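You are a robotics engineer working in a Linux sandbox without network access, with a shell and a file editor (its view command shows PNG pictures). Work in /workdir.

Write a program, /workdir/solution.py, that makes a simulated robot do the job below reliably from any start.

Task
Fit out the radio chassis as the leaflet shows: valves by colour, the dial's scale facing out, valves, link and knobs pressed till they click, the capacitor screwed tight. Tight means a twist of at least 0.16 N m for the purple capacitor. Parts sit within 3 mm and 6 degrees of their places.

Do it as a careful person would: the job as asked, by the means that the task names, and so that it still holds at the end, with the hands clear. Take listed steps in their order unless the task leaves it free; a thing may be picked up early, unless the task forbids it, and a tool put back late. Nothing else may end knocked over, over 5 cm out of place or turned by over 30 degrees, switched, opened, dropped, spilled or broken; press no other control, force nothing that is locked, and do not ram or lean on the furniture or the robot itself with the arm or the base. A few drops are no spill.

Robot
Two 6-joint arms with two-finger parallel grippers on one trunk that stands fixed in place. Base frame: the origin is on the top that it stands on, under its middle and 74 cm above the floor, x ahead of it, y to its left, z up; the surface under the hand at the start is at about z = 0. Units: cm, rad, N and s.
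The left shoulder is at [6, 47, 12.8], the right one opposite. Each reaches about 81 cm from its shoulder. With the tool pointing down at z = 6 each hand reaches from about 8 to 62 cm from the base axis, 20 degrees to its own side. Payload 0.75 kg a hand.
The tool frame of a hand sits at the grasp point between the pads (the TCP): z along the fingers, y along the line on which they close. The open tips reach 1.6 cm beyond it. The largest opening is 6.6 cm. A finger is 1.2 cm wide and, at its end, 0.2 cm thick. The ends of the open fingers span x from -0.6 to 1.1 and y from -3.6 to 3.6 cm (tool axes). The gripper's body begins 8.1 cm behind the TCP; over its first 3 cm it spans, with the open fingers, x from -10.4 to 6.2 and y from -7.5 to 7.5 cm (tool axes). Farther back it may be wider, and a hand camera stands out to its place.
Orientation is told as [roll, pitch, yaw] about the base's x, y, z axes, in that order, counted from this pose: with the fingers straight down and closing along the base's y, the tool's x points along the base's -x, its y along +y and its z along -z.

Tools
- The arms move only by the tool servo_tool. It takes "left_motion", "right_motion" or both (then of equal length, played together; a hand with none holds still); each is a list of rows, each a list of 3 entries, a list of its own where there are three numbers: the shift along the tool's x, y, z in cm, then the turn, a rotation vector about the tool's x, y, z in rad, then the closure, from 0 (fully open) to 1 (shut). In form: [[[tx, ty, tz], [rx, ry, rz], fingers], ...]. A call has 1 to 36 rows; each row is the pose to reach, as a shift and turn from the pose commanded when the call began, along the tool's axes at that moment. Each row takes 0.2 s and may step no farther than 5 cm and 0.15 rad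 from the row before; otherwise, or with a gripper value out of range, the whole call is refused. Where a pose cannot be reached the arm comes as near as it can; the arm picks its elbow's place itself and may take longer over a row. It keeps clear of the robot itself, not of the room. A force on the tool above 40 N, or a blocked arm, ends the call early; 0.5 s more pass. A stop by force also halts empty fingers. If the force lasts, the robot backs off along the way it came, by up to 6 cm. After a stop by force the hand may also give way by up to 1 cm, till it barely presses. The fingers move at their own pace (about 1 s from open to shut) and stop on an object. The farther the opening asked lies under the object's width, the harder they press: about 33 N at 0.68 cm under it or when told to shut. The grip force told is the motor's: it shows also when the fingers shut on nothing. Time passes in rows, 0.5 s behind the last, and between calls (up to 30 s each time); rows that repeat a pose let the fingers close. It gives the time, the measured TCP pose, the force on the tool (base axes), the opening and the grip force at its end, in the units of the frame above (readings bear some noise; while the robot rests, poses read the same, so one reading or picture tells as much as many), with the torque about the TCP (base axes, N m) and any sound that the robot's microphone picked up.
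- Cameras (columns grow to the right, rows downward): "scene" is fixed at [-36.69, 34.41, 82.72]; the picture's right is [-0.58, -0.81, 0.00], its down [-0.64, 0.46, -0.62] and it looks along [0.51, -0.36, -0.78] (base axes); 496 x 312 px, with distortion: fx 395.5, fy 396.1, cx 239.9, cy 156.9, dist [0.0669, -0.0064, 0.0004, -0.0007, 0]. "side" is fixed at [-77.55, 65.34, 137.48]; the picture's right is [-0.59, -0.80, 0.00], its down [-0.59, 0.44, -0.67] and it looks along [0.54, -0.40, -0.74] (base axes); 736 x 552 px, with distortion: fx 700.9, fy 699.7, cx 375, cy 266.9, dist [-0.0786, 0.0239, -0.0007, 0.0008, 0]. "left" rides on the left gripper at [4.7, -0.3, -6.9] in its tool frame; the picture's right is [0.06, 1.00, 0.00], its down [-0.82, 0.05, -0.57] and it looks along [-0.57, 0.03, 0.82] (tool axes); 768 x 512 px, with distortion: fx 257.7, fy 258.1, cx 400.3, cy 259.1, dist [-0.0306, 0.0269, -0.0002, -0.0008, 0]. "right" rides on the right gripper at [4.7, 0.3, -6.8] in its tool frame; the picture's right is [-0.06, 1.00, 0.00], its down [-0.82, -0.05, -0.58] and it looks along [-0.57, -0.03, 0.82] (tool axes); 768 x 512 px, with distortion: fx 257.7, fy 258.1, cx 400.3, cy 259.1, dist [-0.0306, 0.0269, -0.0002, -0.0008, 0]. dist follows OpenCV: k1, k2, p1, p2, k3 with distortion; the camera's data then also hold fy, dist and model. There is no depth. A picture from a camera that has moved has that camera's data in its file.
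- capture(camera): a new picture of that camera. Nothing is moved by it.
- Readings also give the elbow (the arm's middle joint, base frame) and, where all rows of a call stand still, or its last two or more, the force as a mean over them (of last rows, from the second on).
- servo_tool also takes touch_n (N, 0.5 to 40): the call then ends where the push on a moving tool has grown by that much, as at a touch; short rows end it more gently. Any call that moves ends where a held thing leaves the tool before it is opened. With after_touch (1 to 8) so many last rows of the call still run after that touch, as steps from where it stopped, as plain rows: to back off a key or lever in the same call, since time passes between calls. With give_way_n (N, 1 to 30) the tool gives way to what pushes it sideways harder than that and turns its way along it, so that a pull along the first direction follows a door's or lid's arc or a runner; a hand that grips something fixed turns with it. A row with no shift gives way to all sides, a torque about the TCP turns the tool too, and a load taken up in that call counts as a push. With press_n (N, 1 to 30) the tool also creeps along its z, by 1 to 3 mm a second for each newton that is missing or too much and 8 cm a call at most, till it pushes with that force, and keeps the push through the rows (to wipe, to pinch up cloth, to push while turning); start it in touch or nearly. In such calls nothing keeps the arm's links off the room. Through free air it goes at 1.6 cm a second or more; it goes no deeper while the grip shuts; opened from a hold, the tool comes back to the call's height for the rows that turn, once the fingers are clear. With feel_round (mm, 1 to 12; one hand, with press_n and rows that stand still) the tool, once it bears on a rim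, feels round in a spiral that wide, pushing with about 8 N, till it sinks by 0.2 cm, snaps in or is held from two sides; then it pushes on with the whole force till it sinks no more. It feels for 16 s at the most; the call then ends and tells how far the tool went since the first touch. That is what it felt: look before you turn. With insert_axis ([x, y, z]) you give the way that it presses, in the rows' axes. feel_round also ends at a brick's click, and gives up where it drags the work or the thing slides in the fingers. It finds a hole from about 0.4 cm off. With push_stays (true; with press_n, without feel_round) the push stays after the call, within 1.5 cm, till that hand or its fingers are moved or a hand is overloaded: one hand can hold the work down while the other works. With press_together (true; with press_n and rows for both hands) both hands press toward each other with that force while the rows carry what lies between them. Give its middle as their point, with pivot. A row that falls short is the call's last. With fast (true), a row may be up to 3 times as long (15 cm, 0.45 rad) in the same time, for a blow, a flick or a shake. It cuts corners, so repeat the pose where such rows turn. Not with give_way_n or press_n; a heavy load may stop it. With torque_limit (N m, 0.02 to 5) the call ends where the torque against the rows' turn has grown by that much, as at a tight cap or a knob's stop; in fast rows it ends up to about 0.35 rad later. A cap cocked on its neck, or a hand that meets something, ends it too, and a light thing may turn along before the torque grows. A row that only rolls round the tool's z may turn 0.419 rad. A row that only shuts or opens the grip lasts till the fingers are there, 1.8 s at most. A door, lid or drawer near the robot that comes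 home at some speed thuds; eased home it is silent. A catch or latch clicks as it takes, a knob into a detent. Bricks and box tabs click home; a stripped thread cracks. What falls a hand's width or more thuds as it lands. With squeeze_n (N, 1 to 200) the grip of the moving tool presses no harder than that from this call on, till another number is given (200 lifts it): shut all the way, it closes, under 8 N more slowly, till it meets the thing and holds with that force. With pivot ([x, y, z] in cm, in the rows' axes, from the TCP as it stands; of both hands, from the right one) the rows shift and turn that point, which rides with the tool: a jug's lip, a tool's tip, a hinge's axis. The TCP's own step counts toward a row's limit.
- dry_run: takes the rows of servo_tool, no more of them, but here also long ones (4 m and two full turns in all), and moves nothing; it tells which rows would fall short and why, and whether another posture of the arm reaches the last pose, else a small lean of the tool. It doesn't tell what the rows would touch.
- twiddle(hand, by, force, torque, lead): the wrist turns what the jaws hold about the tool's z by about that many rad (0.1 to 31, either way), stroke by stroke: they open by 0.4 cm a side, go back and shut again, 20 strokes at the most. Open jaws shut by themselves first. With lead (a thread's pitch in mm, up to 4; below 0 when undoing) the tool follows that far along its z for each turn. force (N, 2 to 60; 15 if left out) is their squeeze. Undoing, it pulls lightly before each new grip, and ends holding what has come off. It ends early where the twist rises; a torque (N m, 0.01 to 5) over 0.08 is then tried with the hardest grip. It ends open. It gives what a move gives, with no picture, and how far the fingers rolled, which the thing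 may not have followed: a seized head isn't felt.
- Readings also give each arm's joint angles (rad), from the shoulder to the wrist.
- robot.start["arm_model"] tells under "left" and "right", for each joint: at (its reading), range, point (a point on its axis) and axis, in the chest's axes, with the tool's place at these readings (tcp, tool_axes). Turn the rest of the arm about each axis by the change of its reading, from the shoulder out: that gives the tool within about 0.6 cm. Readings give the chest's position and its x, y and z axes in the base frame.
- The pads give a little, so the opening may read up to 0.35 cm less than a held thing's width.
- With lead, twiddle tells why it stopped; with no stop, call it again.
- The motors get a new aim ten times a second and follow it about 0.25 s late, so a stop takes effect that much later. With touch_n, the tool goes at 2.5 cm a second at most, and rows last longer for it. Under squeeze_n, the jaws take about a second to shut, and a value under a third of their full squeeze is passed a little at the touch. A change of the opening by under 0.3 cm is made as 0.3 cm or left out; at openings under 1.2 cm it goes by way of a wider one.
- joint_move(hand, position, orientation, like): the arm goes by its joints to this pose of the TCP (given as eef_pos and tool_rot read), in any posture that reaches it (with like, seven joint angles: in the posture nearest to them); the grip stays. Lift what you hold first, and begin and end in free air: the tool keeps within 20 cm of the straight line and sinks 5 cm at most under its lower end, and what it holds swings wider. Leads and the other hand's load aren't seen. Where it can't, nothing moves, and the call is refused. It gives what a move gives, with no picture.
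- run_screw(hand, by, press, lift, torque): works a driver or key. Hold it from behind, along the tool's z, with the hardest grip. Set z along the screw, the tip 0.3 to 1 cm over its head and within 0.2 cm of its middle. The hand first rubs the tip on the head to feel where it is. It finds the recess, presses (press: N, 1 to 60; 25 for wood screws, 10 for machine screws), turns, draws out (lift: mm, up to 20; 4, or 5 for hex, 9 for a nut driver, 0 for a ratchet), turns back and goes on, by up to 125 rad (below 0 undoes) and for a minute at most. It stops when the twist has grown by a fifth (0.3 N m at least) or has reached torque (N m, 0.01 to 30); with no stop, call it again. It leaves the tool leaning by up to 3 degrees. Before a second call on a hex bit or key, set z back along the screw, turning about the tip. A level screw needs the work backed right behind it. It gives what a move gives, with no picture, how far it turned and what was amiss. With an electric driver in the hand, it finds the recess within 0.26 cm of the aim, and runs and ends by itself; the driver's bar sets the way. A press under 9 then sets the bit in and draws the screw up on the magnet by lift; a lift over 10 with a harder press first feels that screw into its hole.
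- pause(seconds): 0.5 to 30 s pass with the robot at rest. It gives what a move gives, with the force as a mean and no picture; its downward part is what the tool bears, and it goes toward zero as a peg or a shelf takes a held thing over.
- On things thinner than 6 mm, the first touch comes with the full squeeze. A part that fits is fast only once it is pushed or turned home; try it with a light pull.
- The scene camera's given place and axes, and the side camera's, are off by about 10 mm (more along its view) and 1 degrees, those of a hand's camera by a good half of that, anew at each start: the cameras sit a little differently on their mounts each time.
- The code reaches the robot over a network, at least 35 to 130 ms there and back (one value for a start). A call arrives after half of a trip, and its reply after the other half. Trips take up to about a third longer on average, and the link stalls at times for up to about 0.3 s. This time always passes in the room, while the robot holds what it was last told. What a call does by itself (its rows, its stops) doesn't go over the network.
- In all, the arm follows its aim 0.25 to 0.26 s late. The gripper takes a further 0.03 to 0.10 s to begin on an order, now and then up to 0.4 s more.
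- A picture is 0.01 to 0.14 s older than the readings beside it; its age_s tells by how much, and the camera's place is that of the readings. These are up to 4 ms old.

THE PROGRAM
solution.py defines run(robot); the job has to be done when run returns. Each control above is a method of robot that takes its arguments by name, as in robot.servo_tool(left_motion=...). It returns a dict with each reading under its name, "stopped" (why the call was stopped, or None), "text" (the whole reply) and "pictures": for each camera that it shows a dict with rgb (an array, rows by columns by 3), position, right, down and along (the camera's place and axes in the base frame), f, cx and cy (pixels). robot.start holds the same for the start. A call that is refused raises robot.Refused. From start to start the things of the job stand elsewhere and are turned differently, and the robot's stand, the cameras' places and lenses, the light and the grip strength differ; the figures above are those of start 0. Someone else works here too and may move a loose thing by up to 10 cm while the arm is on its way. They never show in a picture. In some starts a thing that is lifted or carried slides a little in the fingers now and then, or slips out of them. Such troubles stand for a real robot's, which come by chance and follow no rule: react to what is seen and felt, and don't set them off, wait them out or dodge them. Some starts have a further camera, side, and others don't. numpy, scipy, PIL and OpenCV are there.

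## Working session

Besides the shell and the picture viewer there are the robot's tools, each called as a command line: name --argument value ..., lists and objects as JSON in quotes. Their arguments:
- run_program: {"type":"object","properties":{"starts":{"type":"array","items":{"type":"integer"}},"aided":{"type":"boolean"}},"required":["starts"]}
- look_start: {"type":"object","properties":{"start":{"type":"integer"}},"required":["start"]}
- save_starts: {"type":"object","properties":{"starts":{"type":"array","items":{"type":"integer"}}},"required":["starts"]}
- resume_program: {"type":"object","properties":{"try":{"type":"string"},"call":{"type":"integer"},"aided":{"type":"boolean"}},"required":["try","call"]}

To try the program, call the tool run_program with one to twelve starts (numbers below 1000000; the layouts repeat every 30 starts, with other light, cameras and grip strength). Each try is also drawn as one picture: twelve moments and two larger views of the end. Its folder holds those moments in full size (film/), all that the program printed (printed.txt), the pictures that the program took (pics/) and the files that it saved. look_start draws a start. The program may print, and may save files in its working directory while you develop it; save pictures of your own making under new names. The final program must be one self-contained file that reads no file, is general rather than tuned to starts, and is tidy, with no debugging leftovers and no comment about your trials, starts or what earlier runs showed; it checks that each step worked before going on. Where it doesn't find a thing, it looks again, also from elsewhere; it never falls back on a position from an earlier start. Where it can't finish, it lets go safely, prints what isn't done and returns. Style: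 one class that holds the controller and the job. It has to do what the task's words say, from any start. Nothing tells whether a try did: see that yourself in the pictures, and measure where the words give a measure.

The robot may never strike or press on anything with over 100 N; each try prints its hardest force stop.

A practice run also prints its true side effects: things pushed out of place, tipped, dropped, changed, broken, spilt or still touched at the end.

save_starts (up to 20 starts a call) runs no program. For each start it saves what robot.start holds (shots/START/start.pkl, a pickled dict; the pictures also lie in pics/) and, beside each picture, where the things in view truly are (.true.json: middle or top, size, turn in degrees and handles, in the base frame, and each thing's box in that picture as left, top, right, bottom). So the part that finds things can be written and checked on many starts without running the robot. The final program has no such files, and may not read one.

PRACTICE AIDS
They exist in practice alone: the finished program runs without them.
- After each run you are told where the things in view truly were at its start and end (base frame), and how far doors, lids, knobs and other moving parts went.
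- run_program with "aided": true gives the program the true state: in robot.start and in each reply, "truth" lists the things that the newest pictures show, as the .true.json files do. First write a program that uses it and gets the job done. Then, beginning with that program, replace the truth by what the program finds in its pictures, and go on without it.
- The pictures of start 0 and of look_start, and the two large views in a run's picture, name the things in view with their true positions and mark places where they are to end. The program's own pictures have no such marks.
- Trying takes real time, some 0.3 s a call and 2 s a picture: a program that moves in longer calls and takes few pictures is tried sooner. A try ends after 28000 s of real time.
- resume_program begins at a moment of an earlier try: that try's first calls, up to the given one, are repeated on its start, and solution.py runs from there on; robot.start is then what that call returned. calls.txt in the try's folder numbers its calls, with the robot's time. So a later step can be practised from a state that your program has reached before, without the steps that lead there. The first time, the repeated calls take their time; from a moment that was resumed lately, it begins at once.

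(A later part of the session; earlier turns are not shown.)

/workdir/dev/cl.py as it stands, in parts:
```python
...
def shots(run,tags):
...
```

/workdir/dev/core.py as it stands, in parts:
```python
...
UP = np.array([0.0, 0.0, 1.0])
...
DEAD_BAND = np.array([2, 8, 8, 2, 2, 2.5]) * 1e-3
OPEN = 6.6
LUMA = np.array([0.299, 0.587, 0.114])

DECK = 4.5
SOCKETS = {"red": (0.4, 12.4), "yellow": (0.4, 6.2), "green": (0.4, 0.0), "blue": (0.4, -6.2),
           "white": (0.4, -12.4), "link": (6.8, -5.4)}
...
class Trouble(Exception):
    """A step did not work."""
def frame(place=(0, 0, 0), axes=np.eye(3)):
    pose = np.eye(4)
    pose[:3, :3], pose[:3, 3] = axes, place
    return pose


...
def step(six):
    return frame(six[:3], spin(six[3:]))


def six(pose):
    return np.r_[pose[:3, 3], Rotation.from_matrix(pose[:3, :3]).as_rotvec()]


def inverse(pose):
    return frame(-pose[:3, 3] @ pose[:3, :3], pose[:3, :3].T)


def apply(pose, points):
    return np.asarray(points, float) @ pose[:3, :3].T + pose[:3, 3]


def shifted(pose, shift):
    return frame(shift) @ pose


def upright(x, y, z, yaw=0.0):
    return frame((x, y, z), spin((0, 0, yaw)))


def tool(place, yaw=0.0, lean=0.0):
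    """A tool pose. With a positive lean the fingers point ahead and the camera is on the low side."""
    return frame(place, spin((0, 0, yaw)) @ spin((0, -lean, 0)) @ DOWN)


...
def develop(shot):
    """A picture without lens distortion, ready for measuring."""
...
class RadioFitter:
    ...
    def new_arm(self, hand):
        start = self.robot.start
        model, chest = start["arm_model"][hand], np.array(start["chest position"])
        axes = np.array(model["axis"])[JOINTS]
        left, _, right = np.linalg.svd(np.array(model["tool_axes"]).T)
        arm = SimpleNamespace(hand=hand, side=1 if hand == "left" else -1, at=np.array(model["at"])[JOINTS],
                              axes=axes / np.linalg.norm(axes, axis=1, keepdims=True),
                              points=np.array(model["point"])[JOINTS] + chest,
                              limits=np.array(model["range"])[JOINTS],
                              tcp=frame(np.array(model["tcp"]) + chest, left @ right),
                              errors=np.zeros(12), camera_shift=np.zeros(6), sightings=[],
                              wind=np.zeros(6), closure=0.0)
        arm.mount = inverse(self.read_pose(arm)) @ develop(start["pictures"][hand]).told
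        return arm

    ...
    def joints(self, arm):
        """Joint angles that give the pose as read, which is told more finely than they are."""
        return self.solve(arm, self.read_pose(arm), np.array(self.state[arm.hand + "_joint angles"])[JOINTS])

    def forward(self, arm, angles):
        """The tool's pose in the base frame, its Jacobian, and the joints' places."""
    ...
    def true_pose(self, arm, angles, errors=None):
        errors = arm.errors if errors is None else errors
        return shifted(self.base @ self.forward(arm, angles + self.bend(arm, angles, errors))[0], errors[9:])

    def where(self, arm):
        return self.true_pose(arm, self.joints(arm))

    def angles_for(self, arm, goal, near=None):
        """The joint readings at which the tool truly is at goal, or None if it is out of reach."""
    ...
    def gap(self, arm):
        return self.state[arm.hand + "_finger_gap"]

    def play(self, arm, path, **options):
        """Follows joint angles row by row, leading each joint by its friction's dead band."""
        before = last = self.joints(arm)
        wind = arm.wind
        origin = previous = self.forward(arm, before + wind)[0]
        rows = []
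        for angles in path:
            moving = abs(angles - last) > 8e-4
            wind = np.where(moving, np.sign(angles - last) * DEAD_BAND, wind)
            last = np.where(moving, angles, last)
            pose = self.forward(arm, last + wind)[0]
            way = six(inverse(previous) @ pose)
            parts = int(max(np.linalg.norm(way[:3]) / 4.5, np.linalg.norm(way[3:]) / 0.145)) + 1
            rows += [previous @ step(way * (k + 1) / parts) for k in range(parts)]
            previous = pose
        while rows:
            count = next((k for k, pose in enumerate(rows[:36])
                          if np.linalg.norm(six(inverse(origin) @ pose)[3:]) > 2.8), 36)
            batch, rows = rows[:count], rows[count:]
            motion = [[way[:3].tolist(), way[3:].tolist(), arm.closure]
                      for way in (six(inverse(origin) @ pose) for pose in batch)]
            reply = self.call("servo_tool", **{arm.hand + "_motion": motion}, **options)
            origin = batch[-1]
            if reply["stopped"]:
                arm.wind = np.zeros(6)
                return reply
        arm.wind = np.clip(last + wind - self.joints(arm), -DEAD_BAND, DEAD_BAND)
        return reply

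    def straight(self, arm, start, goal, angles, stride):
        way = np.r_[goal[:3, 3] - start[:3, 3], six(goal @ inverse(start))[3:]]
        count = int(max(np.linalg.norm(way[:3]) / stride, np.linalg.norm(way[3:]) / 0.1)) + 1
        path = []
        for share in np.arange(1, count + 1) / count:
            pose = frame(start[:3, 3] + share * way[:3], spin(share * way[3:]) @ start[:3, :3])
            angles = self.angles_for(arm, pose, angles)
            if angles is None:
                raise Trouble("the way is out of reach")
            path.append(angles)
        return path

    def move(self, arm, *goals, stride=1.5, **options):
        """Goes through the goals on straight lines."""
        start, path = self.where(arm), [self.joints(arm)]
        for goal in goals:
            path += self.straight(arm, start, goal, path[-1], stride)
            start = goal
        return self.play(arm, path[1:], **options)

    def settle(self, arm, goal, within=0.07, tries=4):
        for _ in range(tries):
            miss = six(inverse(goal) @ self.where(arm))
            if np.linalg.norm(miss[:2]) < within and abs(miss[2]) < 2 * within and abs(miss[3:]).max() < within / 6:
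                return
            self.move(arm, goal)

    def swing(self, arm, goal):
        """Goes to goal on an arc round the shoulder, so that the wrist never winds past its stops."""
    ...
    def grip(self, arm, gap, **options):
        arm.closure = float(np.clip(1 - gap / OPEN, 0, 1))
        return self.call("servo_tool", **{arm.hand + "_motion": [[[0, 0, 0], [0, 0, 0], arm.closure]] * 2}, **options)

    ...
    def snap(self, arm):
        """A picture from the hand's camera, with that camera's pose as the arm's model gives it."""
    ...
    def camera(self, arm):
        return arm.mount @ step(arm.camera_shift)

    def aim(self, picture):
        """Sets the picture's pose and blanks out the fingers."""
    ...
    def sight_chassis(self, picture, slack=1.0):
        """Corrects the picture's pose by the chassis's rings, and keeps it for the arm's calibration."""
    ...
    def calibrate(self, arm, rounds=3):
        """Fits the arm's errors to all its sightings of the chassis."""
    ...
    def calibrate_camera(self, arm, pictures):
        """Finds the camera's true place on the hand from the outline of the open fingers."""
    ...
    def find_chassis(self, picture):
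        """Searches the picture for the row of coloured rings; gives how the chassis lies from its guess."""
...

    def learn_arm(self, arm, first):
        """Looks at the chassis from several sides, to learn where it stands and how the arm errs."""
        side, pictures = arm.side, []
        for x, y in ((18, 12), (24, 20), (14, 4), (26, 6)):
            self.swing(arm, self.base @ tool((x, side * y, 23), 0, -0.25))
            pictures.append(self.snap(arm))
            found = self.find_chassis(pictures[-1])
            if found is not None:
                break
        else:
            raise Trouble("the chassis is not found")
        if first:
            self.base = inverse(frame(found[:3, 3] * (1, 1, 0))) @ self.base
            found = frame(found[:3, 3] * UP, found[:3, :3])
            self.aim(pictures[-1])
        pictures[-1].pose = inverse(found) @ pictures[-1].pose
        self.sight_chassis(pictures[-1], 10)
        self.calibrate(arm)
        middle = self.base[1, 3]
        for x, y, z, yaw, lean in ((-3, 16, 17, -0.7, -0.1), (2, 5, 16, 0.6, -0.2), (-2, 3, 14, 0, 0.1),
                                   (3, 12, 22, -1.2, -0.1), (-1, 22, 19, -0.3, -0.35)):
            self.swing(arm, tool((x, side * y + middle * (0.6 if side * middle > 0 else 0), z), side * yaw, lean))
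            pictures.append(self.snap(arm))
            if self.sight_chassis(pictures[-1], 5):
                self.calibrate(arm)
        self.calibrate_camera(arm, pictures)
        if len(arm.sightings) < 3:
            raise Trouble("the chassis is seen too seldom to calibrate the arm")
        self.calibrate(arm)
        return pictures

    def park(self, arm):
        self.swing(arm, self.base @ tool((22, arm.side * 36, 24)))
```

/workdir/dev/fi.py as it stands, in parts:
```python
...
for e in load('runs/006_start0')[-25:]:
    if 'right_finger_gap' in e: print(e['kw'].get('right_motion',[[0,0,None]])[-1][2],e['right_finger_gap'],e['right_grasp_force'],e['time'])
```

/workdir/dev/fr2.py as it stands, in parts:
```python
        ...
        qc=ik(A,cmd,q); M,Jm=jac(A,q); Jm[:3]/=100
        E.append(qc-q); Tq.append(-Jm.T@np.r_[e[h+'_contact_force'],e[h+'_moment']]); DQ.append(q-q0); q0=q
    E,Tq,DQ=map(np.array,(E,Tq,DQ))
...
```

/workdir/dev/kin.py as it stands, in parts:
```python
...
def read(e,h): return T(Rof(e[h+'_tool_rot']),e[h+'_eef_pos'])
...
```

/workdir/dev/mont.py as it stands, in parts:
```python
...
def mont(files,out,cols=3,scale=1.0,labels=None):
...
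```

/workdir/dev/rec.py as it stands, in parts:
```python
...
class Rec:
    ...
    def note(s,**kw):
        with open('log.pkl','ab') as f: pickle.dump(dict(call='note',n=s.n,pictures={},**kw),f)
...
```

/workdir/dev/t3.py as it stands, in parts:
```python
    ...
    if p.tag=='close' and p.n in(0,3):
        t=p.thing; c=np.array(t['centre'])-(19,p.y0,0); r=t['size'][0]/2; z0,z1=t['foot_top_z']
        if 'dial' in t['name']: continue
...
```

View /workdir/v/a.png

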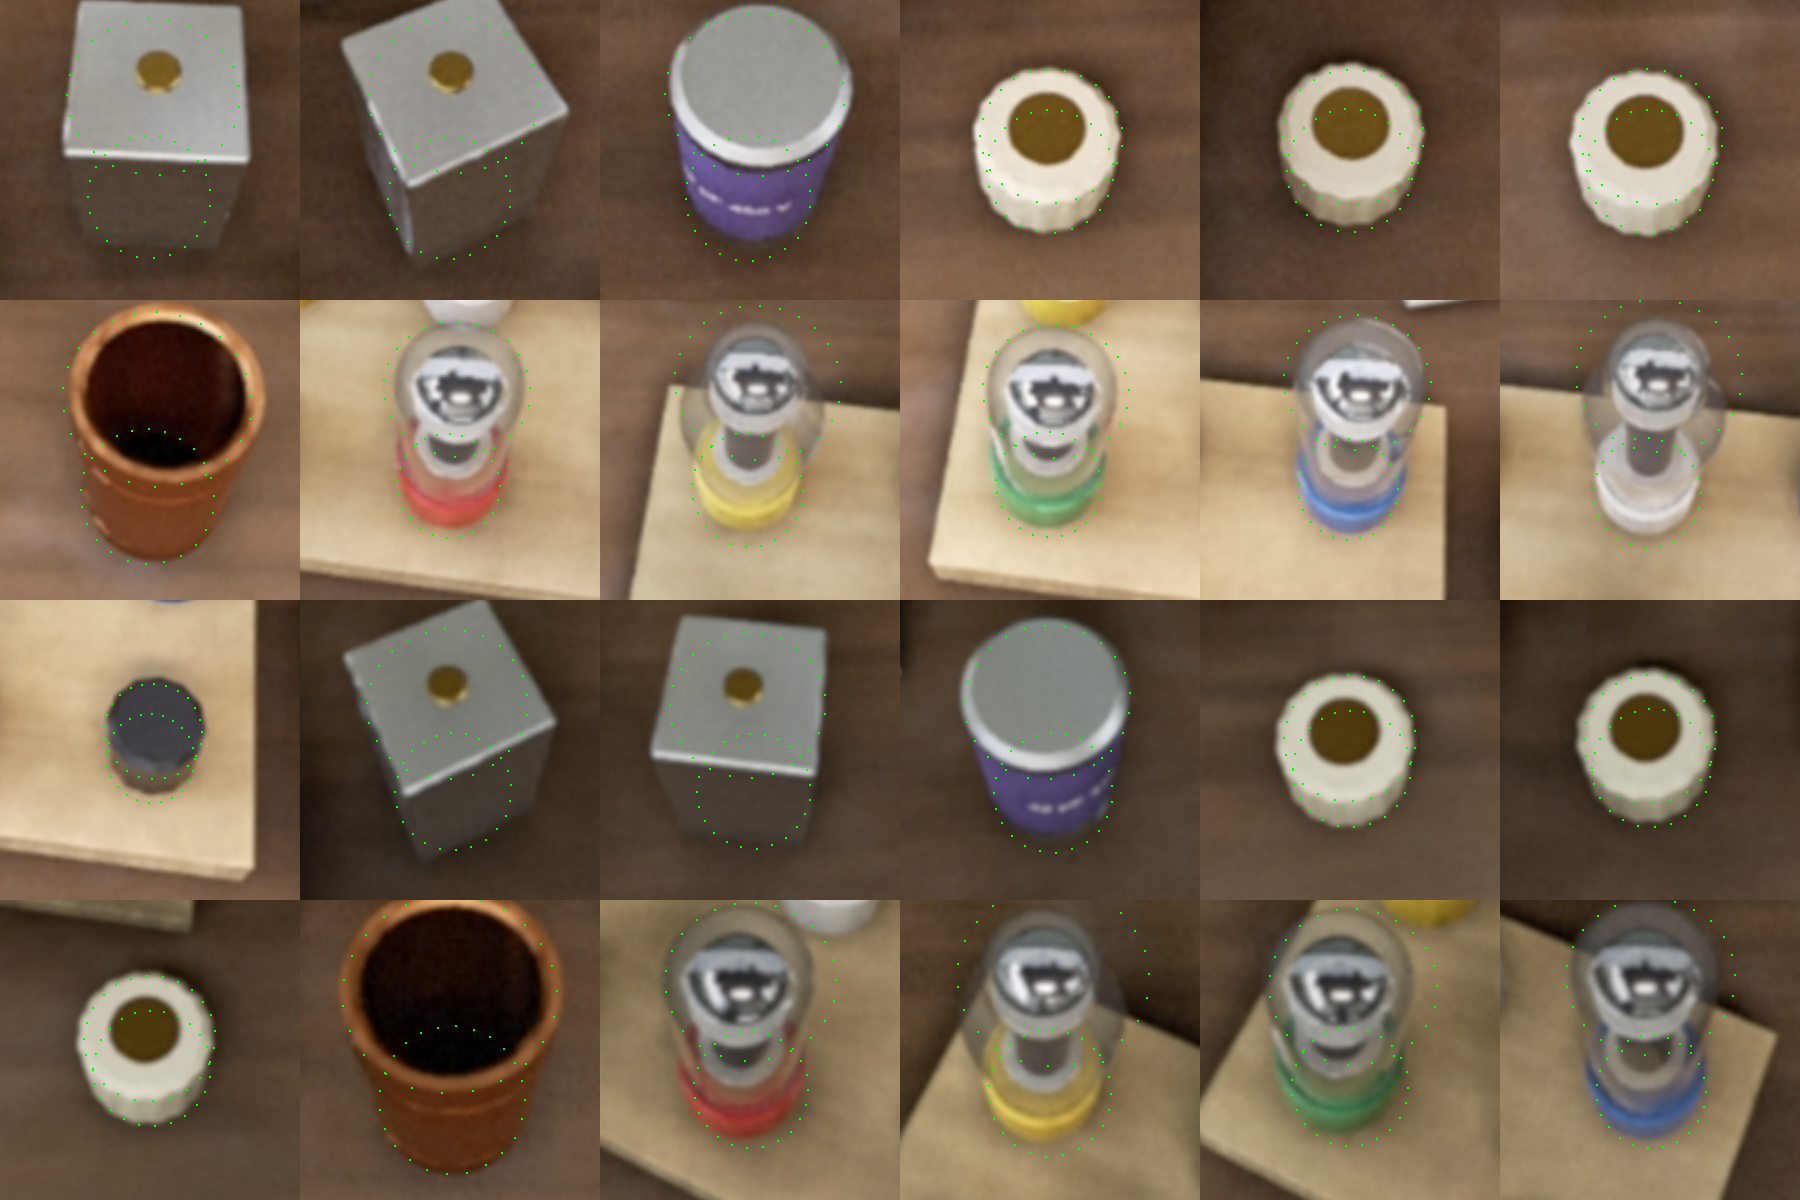

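```bash
cd /workdir; python - <<'E'
s=open('dev/core.py').read()
s=s.replace('''OPEN = 6.6
''','''STIFFNESS = np.array([43, 265, 227, 10, 37, 10]) * 100.0     # of the joints, N cm / rad
OPEN = 6.6
''')
old=s[s.index("    def play(self"):s.index("    def straight")]
new='''    def play(self, arm, path, loads=None, **options):
        """Follows joint angles row by row, leading each joint by its friction's dead band and its load."""
        before = self.joints(arm)
        origin = previous = self.forward(arm, before + arm.lead)[0]
        last, wind, rows = before + arm.lead - arm.wind, arm.wind, []
        for angles in np.add(path, 0 if loads is None else loads):
            moving = abs(angles - last) > 8e-4
            wind = np.where(moving, np.sign(angles - last) * DEAD_BAND, wind)
            last = np.where(moving, angles, last)
            pose = self.forward(arm, last + wind)[0]
            way = six(inverse(previous) @ pose)
            parts = int(max(np.linalg.norm(way[:3]) / 4.5, np.linalg.norm(way[3:]) / 0.145)) + 1
            rows += [previous @ step(way * (k + 1) / parts) for k in range(parts)]
            previous = pose
        while rows:
            count = next((k for k, pose in enumerate(rows[:36])
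                          if np.linalg.norm(six(inverse(origin) @ pose)[3:]) > 2.8), 36)
            batch, rows = rows[:count], rows[count:]
            motion = [[way[:3].tolist(), way[3:].tolist(), arm.closure]
                      for way in (six(inverse(origin) @ pose) for pose in batch)]
            reply = self.call("servo_tool", **{arm.hand + "_motion": motion}, **options)
            origin = batch[-1]
            if reply["stopped"]:
                arm.lead = arm.wind = np.zeros(6)
                return reply
        arm.lead = last + wind - self.joints(arm)
        arm.wind = np.clip(arm.lead, -DEAD_BAND, DEAD_BAND)
        if loads is None:
            arm.lead = arm.wind
        return reply

    def load(self, arm, angles, force, at):
        """How far the joints must be led for the tool to exert a force at a point."""
        pose, jacobian, _ = self.forward(arm, angles)
        lever = at - self.true_pose(arm, angles)[:3, 3]
        return np.r_[force, np.cross(lever, force)] @ jacobian / STIFFNESS

'''
s=s.replace(old,new).replace("wind=np.zeros(6), closure=0.0","lead=np.zeros(6), wind=np.zeros(6), closure=0.0")
old=s[s.index("    def learn_arm"):s.index("    def park")]
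new='''    def learn_arm(self, arm, first):
        """Looks at the chassis from several sides, to learn where it stands and how the arm errs."""
        side, pictures = arm.side, [develop(self.robot.start["pictures"][arm.hand])]
        pictures[0].whole, pictures[0].gap = pictures[0].clear, self.robot.start[arm.hand + "_finger_gap"]
        for x, y in ((18, 12), (24, 20), (14, 4), (26, 6)):
            self.swing(arm, self.base @ tool((x, side * y, 23), 0, -0.25))
            pictures.append(self.snap(arm))
            found = self.find_chassis(pictures[-1])
            if found is not None:
                break
        else:
            raise Trouble("the chassis is not found")
        if first:
            self.base = inverse(frame(found[:3, 3] * (1, 1, 0))) @ self.base
            found = frame(found[:3, 3] * UP, found[:3, :3])
            self.aim(pictures[-1])
        pictures[-1].pose = inverse(found) @ pictures[-1].pose
        self.sight_chassis(pictures[-1], 10)
        self.calibrate_camera(arm, pictures)
        self.calibrate(arm)
        middle = self.base[1, 3]
        for x, y, z, yaw, lean in ((-3, 16, 17, -0.7, -0.1), (2, 5, 16, 0.6, -0.2), (-2, 3, 14, 0, 0.1),
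                                   (3, 12, 22, -1.2, -0.1), (-1, 22, 19, -0.3, -0.35)):
            self.swing(arm, tool((x, side * y + middle * (0.6 if side * middle > 0 else 0), z), side * yaw, lean))
            pictures.append(self.snap(arm))
            if self.sight_chassis(pictures[-1], 5):
                self.calibrate(arm)
        self.calibrate_camera(arm, pictures)
        if len(arm.sightings) < 3:
            raise Trouble("the chassis is seen too seldom to calibrate the arm")
        self.calibrate(arm)
        return pictures[1:]

'''
s=s.replace(old,new).replace("DECK = 4.5","DECK = 4.4")
open('dev/core.py','w').write(s)
E
cat > dev/x1.py <<'E'
"""aided physics experiments"""
from core import *; from rec import *
D=np.array([1,1,1,57.3,57.3,57.3])
class X(RadioFitter):
    def __init__(s,robot):
        s.rec=Rec(robot); super().__init__(s.rec); s.R,s.L=s.arms['right'],s.arms['left']; s.seen=[]
        s.absorb(robot.start)
    def call(s,name,**k):
        rep=super().call(name,**k)
        if name=='capture': s.absorb(rep)
        elif rep.get('stopped'): say('   STOP',rep['stopped'])
        for l in rep['text'].split('\n'):
            if any(w in l.lower() for w in('click','thud','sound','crack','hear','micro')): say('   SOUND',l)
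        return rep
    def absorb(s,rep): s.now=rep.get('truth',[]); s.seen+=s.now
    def keep(s,p,tag,**k): s.rec.note(tag=tag,pose=p.pose,cam=s.camera(p.arm),gap=p.gap,base=s.base,hand=p.arm.hand,**k)
    def setup(s):
        s.park(s.L)
        for arm in (s.R,s.L):
            s.learn_arm(arm,arm is s.R)
            for x,y in ((28,28),(16,28),(5,26)):
                s.swing(arm,s.base@tool((x,arm.side*y,22),0,-0.2)); p=s.snap(arm); s.keep(p,'survey')
            s.park(arm)
        s.off=np.array([19,round(-s.base[1,3]/10)*10,0])
    def pose(s,t): return upright(*(np.array([*t['centre'][:2],t['foot_top_z'][0]])-s.off),np.radians(t['yaw']))
    def all(s,name):
        out=[]
        for t in s.seen[::-1]:
            if name in t['name'] and all(np.linalg.norm(np.subtract(t['centre'],o['centre']))>1 for o in out): out.append(t)
        return out
    def near(s,name,at):
        c=[t for t in s.now if name in t['name']]
        return min(c,key=lambda t:np.linalg.norm(np.array(t['centre'])-s.off-at)) if c else None
    def tell(s,arm,name,tag):
        p=s.snap(arm); t=s.near(name,s.where(arm)[:3,3]); s.keep(p,tag,thing=t,off=s.off,tool=s.where(arm))
        if t: say('  ',tag,np.array(t['centre'])-s.off,t['foot_top_z'],'yaw',t['yaw'],'tilt',t['tilt'],'in tool',apply(inverse(s.where(arm)),np.array(t['centre'])-s.off),'gap',s.gap(arm))
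        return t,p
    def up(s,arm,z=21):
        w=s.where(arm)
        if w[2,3]<z: s.move(arm,shifted(w,(z-w[2,3])*UP))
    def pick(s,arm,t,h,yaw,lean=0,px=0.3,width=None,squeeze=200):
        name=t['name']; P=s.pose(t); say('PICK',name,arm.hand,P[:3,3],yaw,lean)
        def G(P): return tool(P[:3,3]+h*UP,yaw,lean)@frame((-px,0,0))
        top=t['foot_top_z'][1]+3.5
        arm.closure=1-((width or t['size'][0])+1.8)/OPEN
        s.swing(arm,shifted(G(P),(17-G(P)[2,3])*UP)); s.move(arm,shifted(G(P),(top-G(P)[2,3])*UP))
        t,_=s.tell(arm,name,'close'); P=s.pose(t)
        s.move(arm,shifted(G(P),(top-G(P)[2,3])*UP),G(P),stride=1); s.settle(arm,G(P))
        w=s.where(arm); s.tell(arm,name,'around')
        s.grip(arm,0,squeeze_n=squeeze); say('   grip',s.gap(arm),s.state[arm.hand+'_grasp_force'],six(inverse(w)@s.where(arm))*D)
        arm.held=inverse(s.where(arm))@P; s.tell(arm,name,'gripped')
        s.move(arm,shifted(G(P),2*UP),stride=.5); say('   force',s.state[arm.hand+'_contact_force'])
        s.up(arm,h+12); s.tell(arm,name,'held'); arm.name=name; arm.height=t['size'][2]
    def show(s,arm):
        other=s.L if arm is s.R else s.R
        at=np.array([-2,arm.side*4+s.base[1,3],19.])
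        s.swing(arm,frame(at-(tool((0,0,0))@arm.held)[:3,3])@tool((0,0,0)))
        for lean,dist,dz in((.96,17,3),(1.3,15,-4)):
            T=tool((0,0,0),arm.side*np.pi/2,lean); cam=(T@s.camera(other))[:3,3]
            g=shifted(T,at+(0,-arm.side*dist,dz)-cam)
            if lean<1: s.swing(other,shifted(g,(0,-arm.side*8,3)))
            s.move(other,g); p=s.snap(other); s.keep(p,'side',thing=s.near(arm.name,at),off=s.off,tool=s.where(arm),foot=s.where(arm)@arm.held)
        s.move(other,shifted(g,(0,-arm.side*10,6))); s.park(other)
    def over(s,arm,xy,z,yaw,err=(0,0)):
        """brings the held part's foot to xy,z by the truth"""
        R=s.where(arm)@arm.held; hy=np.arctan2(*(-arm.held[:3,:3].T@[1,0,0]+0.3*arm.held[:3,:3].T@[0,0,1])[1::-1])
        goal=upright(*xy,z,yaw-hy)@inverse(arm.held)
        s.swing(arm,shifted(goal,(max(z,12)-z)*UP)); s.move(arm,goal); s.settle(arm,goal)
        for k in range(2):
            t,p=s.tell(arm,arm.name,'over'); c=np.array(t['centre'])-s.off
            goal=shifted(s.where(arm),(xy[0]+err[0]-c[0],xy[1]+err[1]-c[1],z-t['foot_top_z'][0])); s.settle(arm,goal,0.05)
        return goal
    def sink(s,arm,goal,depth,forces):
        """lowers by depth, then presses"""
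        g=shifted(goal,-depth*UP); f0=np.array(s.state[arm.hand+'_contact_force'])
        path=s.straight(arm,s.where(arm),g,s.joints(arm),0.25); s.play(arm,path,np.zeros(6))
        def rep(F):
            w=s.where(arm); say('   F',F,'off',(w@arm.held)[:3,3]-(goal@arm.held)[:3,3],'rot',six(w@inverse(goal))[3:]*57,'f',s.state[arm.hand+'_contact_force'],'m',s.state[arm.hand+'_moment'],'lead',arm.lead*1e3,'gap',s.gap(arm))
        rep(0)
        for F in forces:
            w=s.where(arm); g=shifted(goal,(w[2,3]-goal[2,3])*UP); q=s.angles_for(arm,g,s.joints(arm))
            load=s.load(arm,q,-F*UP,(g@arm.held)[:3,3]); now=s.joints(arm)+arm.lead-arm.wind
            s.play(arm,[q]*2,[(now-q+load)/2,load]); rep(F)
        s.tell(arm,arm.name,'pressed')
    def relax(s,arm):
        q=s.joints(arm); s.play(arm,[q]*2,[(arm.lead-arm.wind)/2,np.zeros(6)-arm.wind]); arm.lead=arm.wind
    def release(s,arm,z=18):
        s.relax(arm); s.grip(arm,s.gap(arm)+1.6); s.tell(arm,arm.name,'released')
        w=s.where(arm); s.move(arm,shifted(w,5*UP),stride=1); t,_=s.tell(arm,arm.name,'left'); s.up(arm,z); return t
E
cat > solution.py <<'E'
import sys; sys.path.insert(0,'/workdir/dev')
from x1 import *
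def run(robot):
    s=X(robot); s.setup(); R,L=s.R,s.L
    for name,h in(('red',5),('yellow',5),('link',3.0),('green',4.5)):
        try:
            t=s.all(name)[0]; s.pick(L,t,h,np.radians(t['yaw']+90)); 
            if name!='green': s.show(L)
            g=s.over(L,SOCKETS[name],6.5,0); s.sink(L,g,1.5,[4,8,12,16,20,25]); s.release(L)
        except Trouble as e: say(e)
    t=s.all('shield')[0]; s.pick(L,t,5.4,0); s.show(L); g=s.over(L,SOCKETS['green'],12.8,0); s.sink(L,g,8.3,[3,6]); s.release(L)
E
```

```text
(no output)
```

run_program --starts '[0]' --aided true

```text
start 0: the program ran to its end; ended at 301 s after 229 calls; force stops 0; side effects: none; picture: runs/008_start0/film.png
truly, at the start (base frame, cm): copper valve shield middle [3.0, 23.7, 3.3], turned -117.0 degrees; square coil can middle [31.8, -20.0, 2.9], turned -96.0 degrees; square coil can middle [24.5, -24.5, 2.9], turned -68.0 degrees; tuning dial plate middle [16.6, -32.8, 3.4], turned -101.0 degrees; red radio valve middle [22.4, 27.7, 4.8], turned -94.0 degrees; yellow radio valve middle [29.0, 33.4, 5.4], turned -94.0 degrees; green radio valve middle [22.9, 33.8, 4.5], turned -94.0 degrees; blue radio valve middle [28.2, 21.1, 5.2], turned -94.0 degrees; white radio valve middle [28.6, 27.2, 5.8], turned -94.0 degrees; voltage link middle [22.0, 21.5, 2.5], turned -94.0 degrees; purple capacitor middle [34.2, -30.1, 3.0], turned -115.0 degrees; radio knob middle [8.7, -22.3, 1.0], turned -96.0 degrees; radio knob middle [16.9, -20.2, 1.0], turned -98.0 degrees; radio knob middle [5.0, -30.0, 1.0], turned -110.0 degrees; radio chassis middle [19.0, 0.0, 4.6], turned -90.0 degrees; radio leaflet middle [49.4, 0.7, 13.3], turned -77.0 degrees
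truly, at the end (base frame, cm): copper valve shield middle [19.4, 0.0, 7.7], turned -115.0 degrees; square coil can middle [31.8, -20.0, 2.9], turned -96.0 degrees; square coil can middle [24.5, -24.5, 2.9], turned -68.0 degrees; tuning dial plate middle [16.6, -32.8, 3.4], turned -101.0 degrees; red radio valve middle [19.4, 12.4, 8.4], turned -90.0 degrees; yellow radio valve middle [19.4, 6.2, 9.2], turned -90.0 degrees; green radio valve middle [19.4, 0.0, 8.1], turned -90.0 degrees; blue radio valve middle [28.2, 21.0, 5.2], turned -94.0 degrees; white radio valve middle [28.6, 27.2, 5.8], turned -94.0 degrees; voltage link middle [12.2, 0.0, 5.4], turned 148.0 degrees; purple capacitor middle [34.2, -30.1, 3.0], turned -115.0 degrees; radio knob middle [8.7, -22.3, 1.0], turned -96.0 degrees; radio knob middle [16.9, -20.2, 1.0], turned -98.0 degrees; radio knob middle [5.0, -30.0, 1.0], turned -110.0 degrees; radio chassis middle [19.0, 0.0, 4.6], turned -90.0 degrees; dial block middle [16.6, -32.8, 1.0], turned -101.0 degrees
```

```bash
cd /workdir; cut -c1-230 runs/008_start0/say.txt
```

```text
PICK red radio valve left [ 3.4 27.7  0.9] -0.06981317007977318 0
   close [ 3.4 27.7  4.8] [0.9, 8.8] yaw -94.0 tilt 0 in tool [ 0.23 -0.13  7.45] gap 4.79
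   around [ 3.4 27.7  4.8] [0.9, 8.8] yaw -94.0 tilt 0 in tool [ 0.32 -0.01  1.05] gap 4.79
   grip 2.66 32.8 [ 0.07  0.07  0.1  -0.   -0.   -0.  ]
   gripped [ 3.4 27.8  4.8] [0.9, 8.8] yaw -94.0 tilt 0 in tool [0.26 0.02 0.95] gap 2.66
   force [-1.3, 0.2, -3.8]
   held [ 3.8 27.5 16.2] [12.2, 20.2] yaw -95.0 tilt 1 in tool [ 0.2  -0.02  0.9 ] gap 2.66
   over [ 0.5 12.5 10.3] [6.3, 14.3] yaw -91.0 tilt 0 in tool [ 0.21 -0.02  0.96] gap 2.62
   over [ 0.5 12.4 10.5] [6.5, 14.5] yaw -90.0 tilt 0 in tool [0.14 0.01 0.88] gap 2.62
   F 0 off [ 0.05  0.02 -1.24] rot [-0.29 -0.17 -0.12] f [-0.3, 0.8, 6.8] m [0.18, 0.16, -0.03] lead [ 2.57 15.54  7.04 -0.77 -2.8   4.59] gap 2.58
   F 4 off [ 0.06  0.   -1.29] rot [ 0.28 -0.17  0.44] f [-2.0, 4.5, 2.7] m [-0.1, -0.08, 0.02] lead [ 0.12  9.76 -0.08  7.63 -2.16 -9.22] gap 2.58
   F 8 off [ 0.07  0.   -1.48] rot [ 0.05 -0.19 -0.12] f [1.5, -3.1, 9.5] m [0.09, -0.02, 0.0] lead [-2.42 16.26 14.34  6.47  1.8  -2.15] gap 2.58
   F 12 off [ 0.07  0.04 -1.6 ] rot [ 0.05 -0.18  0.11] f [0.2, -2.6, 15.8] m [0.09, 0.05, -0.04] lead [-1.92 23.66 18.8   7.86 -1.16 -5.69] gap 2.58
   F 16 off [ 0.07  0.02 -1.66] rot [-0.01 -0.18  0.05] f [0.4, -2.0, 19.7] m [0.02, 0.07, 0.0] lead [-1.9  29.98 24.57  7.46 -3.36 -4.59] gap 2.58
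   SOUND heard: snap
   F 20 off [ 0.08  0.03 -2.06] rot [0.3  0.02 0.11] f [2.2, -4.0, 20.9] m [-0.02, -0.08, -0.01] lead [-0.8  26.53 28.95  7.65 -1.57 -4.03] gap 2.58
   F 25 off [ 0.1   0.02 -2.06] rot [-0.11 -0.07  0.12] f [1.2, -0.8, 33.0] m [-0.07, 0.05, 0.01] lead [ 4.38 43.54 35.36  7.18 -6.75 -2.52] gap 2.62
   pressed [ 0.4 12.4  8.4] [4.5, 12.4] yaw -90.0 tilt 0 in tool [ 0.24 -0.02  0.91] gap 2.62
   released [ 0.4 12.4  8.4] [4.5, 12.4] yaw -90.0 tilt 0 in tool [0.61 0.1  1.27] gap 4.22
   left [ 0.4 12.4  8.4] [4.5, 12.4] yaw -90.0 tilt 0 in tool [0.72 0.15 6.11] gap 4.22
PICK yellow radio valve left [10.  33.4  0.9] -0.06981317007977318 0
   close [10.  33.4  5.4] [0.9, 10.0] yaw -94.0 tilt 0 in tool [ 0.2  -0.07  8.32] gap 5.21
   around [10.  33.4  5.4] [0.9, 10.0] yaw -94.0 tilt 0 in tool [0.34 0.02 0.56] gap 5.21
   grip 2.74 33.2 [-0.01 -0.05 -0.08  0.42  0.25 -0.01]
   gripped [10.  33.2  5.5] [0.9, 10.1] yaw -94.0 tilt 1 in tool [ 0.33 -0.12  0.54] gap 2.74
   force [-0.6, 0.0, -3.9]
   held [10.1 33.3 16.5] [11.9, 21.1] yaw -94.0 tilt 1 in tool [ 0.23 -0.1   0.52] gap 2.74
   over [ 0.5  6.2 11.2] [6.6, 15.8] yaw -90.0 tilt 0 in tool [0.27 0.02 0.45] gap 2.74
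   over [ 0.3  6.2 11. ] [6.4, 15.6] yaw -90.0 tilt 0 in tool [0.27 0.06 0.43] gap 2.74
   F 0 off [ 0.03  0.05 -1.1 ] rot [-0.24 -0.16  0.21] f [0.6, 0.2, 2.8] m [0.19, 0.11, 0.01] lead [ 1.69 17.24  7.87 -0.   -6.29 -1.05] gap 2.74
   F 4 off [ 0.03  0.05 -1.11] rot [-0.01 -0.13 -0.08] f [-1.6, 5.0, -1.4] m [-0.13, -0.08, 0.03] lead [ 1.11 16.21 -6.49  3.78  3.26 -1.88] gap 2.74
   F 8 off [ 0.02  0.06 -1.2 ] rot [ 0.12 -0.03 -0.08] f [1.4, -2.3, 5.7] m [0.03, -0.04, 0.03] lead [ 1.49 19.83 15.89  2.76 -3.2  -1.15] gap 2.74
   F 12 off [ 0.02  0.1  -1.48] rot [ 0.17 -0.03  0.04] f [0.9, -3.4, 9.3] m [0.03, 0.08, 0.01] lead [ 1.65 24.89 16.49 -1.8   0.37  1.89] gap 2.74
   F 16 off [ 0.04  0.07 -1.66] rot [ 0.05 -0.13  0.22] f [1.4, -1.6, 15.6] m [-0.01, 0.09, 0.03] lead [ 1.31 33.14 21.72 -0.87 -0.39 -1.86] gap 2.74
   SOUND heard: snap
   F 20 off [ 0.04  0.09 -2.06] rot [ 0.29 -0.05 -0.06] f [0.7, -2.6, 19.3] m [0.02, 0.08, -0.01] lead [ 1.29 34.19 26.75 -0.8  -0.76 -1.94] gap 2.74
   F 25 off [ 0.05  0.11 -2.08] rot [ 0.23 -0.1  -0.06] f [1.0, -1.5, 29.4] m [0.11, 0.14, 0.04] lead [  1.51  48.02  37.31  -0.26 -11.28  -1.95] gap 2.74
   pressed [0.4 6.2 9. ] [4.5, 13.6] yaw -90.0 tilt 0 in tool [ 0.31 -0.03  0.45] gap 2.74
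   released [0.4 6.2 9.2] [4.6, 13.8] yaw -90.0 tilt 0 in tool [0.37 0.23 0.94] gap 4.33
   left [0.4 6.2 9.2] [4.6, 13.8] yaw -90.0 tilt 0 in tool [0.42 0.27 5.82] gap 4.33
PICK voltage link left [ 3.  21.5  0.9] -0.06981317007977318 0
   close [ 3.  21.5  2.5] [0.9, 4.2] yaw -94.0 tilt 0 in tool [ 0.41 -0.05  5.46] gap 4.33
   around [ 3.  21.5  2.5] [0.9, 4.2] yaw -94.0 tilt 0 in tool [ 0.3  -0.01  1.44] gap 4.29
   grip 2.36 33.1 [-0.08 -0.01  0.02  0.03 -0.27 -0.12]
   gripped [ 3.  21.5  2.5] [0.9, 4.2] yaw -94.0 tilt 0 in tool [0.38 0.01 1.42] gap 2.36
   force [0.6, -0.5, -3.2]
   held [ 2.9 21.4 13.5] [11.8, 15.2] yaw -94.0 tilt 0 in tool [ 0.24 -0.05  1.44] gap 2.36
the place is out of reach
PICK green radio valve left [ 3.9 33.8  0.9] -0.06981317007977318 0
   close [ 3.9 33.8  4.5] [0.9, 8.2] yaw -94.0 tilt 0 in tool [-0.06 -0.12  7.25] gap 4.75
   around [ 3.9 33.8  4.5] [0.9, 8.2] yaw -94.0 tilt 0 in tool [ 0.3  -0.01  0.82] gap 4.75
   grip 2.85 32.8 [-0.05 -0.03 -0.02  0.01 -0.05 -0.06]
   gripped [ 3.9 33.7  4.5] [0.9, 8.2] yaw -94.0 tilt 0 in tool [ 0.35 -0.09  0.84] gap 2.85
   force [0.8, -0.4, -3.3]
   held [ 3.9 33.7 15.5] [11.9, 19.2] yaw -94.0 tilt 0 in tool [ 0.26 -0.09  0.85] gap 2.85
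   over [ 0.4  0.  10.4] [6.7, 14.1] yaw -90.0 tilt 0 in tool [ 0.38 -0.03  0.55] gap 2.85
   over [ 0.5  0.  10.3] [6.6, 13.9] yaw -90.0 tilt 0 in tool [ 0.32 -0.02  0.52] gap 2.85
   F 0 off [ 0.03  0.03 -1.06] rot [-0.31 -0.37  0.05] f [0.6, -0.5, 2.9] m [0.13, 0.05, 0.01] lead [ 0.04 18.48  5.33  2.73 -2.75 -1.12] gap 2.85
   F 4 off [ 0.02  0.02 -1.07] rot [-0.17  0.01  0.15] f [-1.1, 5.2, 0.2] m [-0.04, -0.1, -0.02] lead [-0.91 17.99 -8.08  0.74  5.91 -3.8 ] gap 2.85
   F 8 off [ 0.05  0.05 -1.26] rot [-0.18 -0.11 -0.07] f [2.1, -4.7, 7.4] m [0.04, 0.06, 0.03] lead [ 2.84 25.22  6.94 -1.31  7.58 -0.63] gap 2.85
   F 12 off [ 0.08  0.04 -1.5 ] rot [-0.18 -0.11 -0.06] f [2.3, -4.7, 11.5] m [0.05, 0.12, -0.02] lead [ 3.36 31.34 12.17 -1.27  7.35  4.91] gap 2.85
   F 16 off [ 0.06  0.04 -1.56] rot [-0.18 -0.11  0.11] f [2.1, -2.6, 17.0] m [0.07, 0.11, 0.0] lead [ 3.08 40.61 19.94 -1.41  1.36  1.63] gap 2.85
   F 20 off [ 0.07  0.04 -1.61] rot [-0.3  -0.21  0.23] f [1.2, -4.0, 19.7] m [0.01, 0.14, 0.02] lead [ 2.72 50.17 21.47 -0.34  6.78 -1.08] gap 2.85
   SOUND heard: snap
   F 25 off [ 0.08  0.04 -2.05] rot [-0.07 -0.23  0.13] f [2.5, -4.7, 23.6] m [0.22, 0.01, 0.02] lead [ 2.17 52.33 25.88  4.66  7.54 -4.93] gap 2.85
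   pressed [0.4 0.  8.1] [4.5, 11.8] yaw -90.0 tilt 0 in tool [ 0.39 -0.06  0.57] gap 2.85
   released [0.4 0.  8.1] [4.5, 11.8] yaw -90.0 tilt 0 in tool [0.57 0.22 1.28] gap 4.45
   left [0.4 0.  8.1] [4.5, 11.8] yaw -90.0 tilt 0 in tool [0.68 0.36 6.15] gap 4.45
PICK copper valve shield left [-16.   23.7   0. ] 0 0
   close [-16.   23.7   3.3] [0.0, 6.6] yaw -117.0 tilt 0 in tool [ 0.34 -0.22  7.05] gap 5.66
   around [-16.   23.7   3.3] [0.0, 6.6] yaw -117.0 tilt 0 in tool [ 0.33 -0.03  1.97] gap 5.66
   grip 3.69 32.7 [-0.01 -0.04 -0.02  0.11  0.06  0.  ]
   gripped [-16.   23.9   3.3] [0.0, 6.6] yaw -117.0 tilt 0 in tool [0.34 0.21 2.  ] gap 3.69
   force [1.0, -0.8, -4.1]
   held [-16.   24.   15.3] [12.0, 18.6] yaw -117.0 tilt 0 in tool [0.29 0.09 2.03] gap 3.69
   over [ 0.3 -0.1 16.2] [12.9, 19.6] yaw -117.0 tilt 1 in tool [ 0.46 -0.05  1.9 ] gap 3.69
   over [ 0.5 -0.1 16.1] [12.8, 19.4] yaw -117.0 tilt 1 in tool [ 0.45 -0.08  1.85] gap 3.69
   F 0 off [ 0.05  0.03 -7.66] rot [-0.4  -0.16  0.16] f [0.4, -0.6, 1.7] m [0.14, 0.06, -0.03] lead [-0.88 20.53  8.69 -1.61 -7.66 -4.  ] gap 3.69
   F 3 off [ 0.05  0.05 -7.48] rot [-0.11 -0.01  0.14] f [-2.6, 5.8, -1.5] m [-0.18, -0.06, 0.0] lead [ 3.53 17.07 -5.49 -2.56 -0.02 -2.92] gap 3.69
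   F 6 off [ 0.05  0.09 -7.62] rot [-0.12 -0.13 -0.02] f [2.0, -6.0, 2.7] m [-0.1, -0.05, 0.04] lead [ 2.77 22.95  3.93 -0.56 10.42 -1.15] gap 3.69
   pressed [0.4 0.1 8.5] [5.1, 11.8] yaw -117.0 tilt 1 in tool [ 0.49 -0.08  1.83] gap 3.69
   released [0.4 0.  7.7] [4.4, 11.0] yaw -115.0 tilt 0 in tool [0.63 0.09 3.39] gap 5.28
   left [0.4 0.  7.7] [4.4, 11.0] yaw -115.0 tilt 0 in tool [0.64 0.14 8.28] gap 5.28
```

View /workdir/runs/008_start0/film.png

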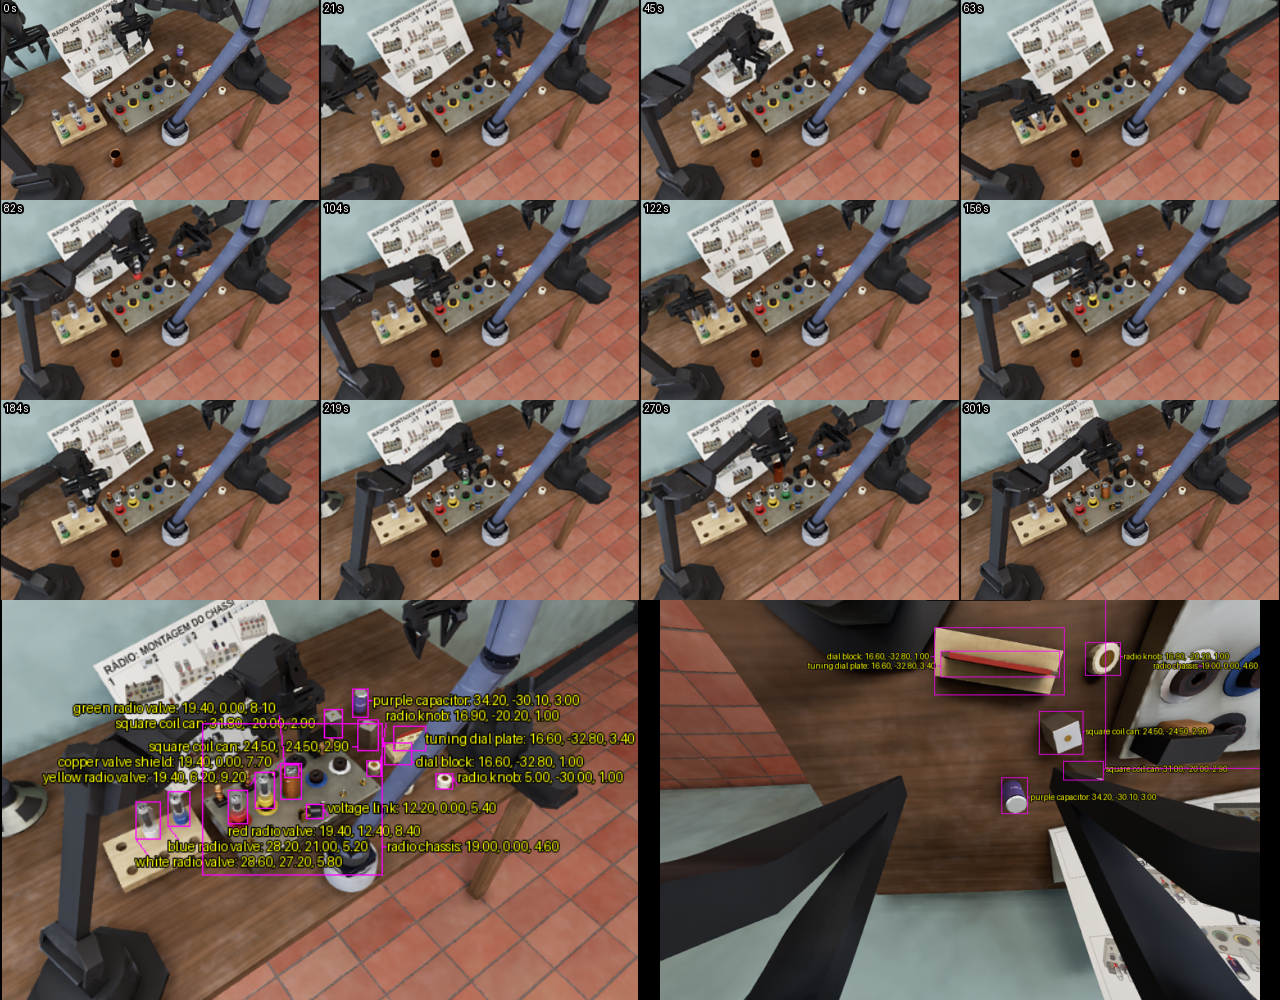

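```bash
cd /workdir/dev; cat > t4.py <<'E'
from cl import *
run=sys.argv[1]; tags=sys.argv[2].split(',')
ims=[]
for p in shots(run,tags):
    t=p.e['thing']
    if t is None: X=(p.e['foot']@[0,0,3,1])[:3]
    else: X=np.array(t['centre'])-p.e['off']
    ims.append(show(p,X,int(sys.argv[3]),float(sys.argv[4])))
mont(ims,'../v/a.png',int(sys.argv[5]))
E
python t4.py ../runs/008_start0 side 100 2.2 4
```

```text
(no output)
```

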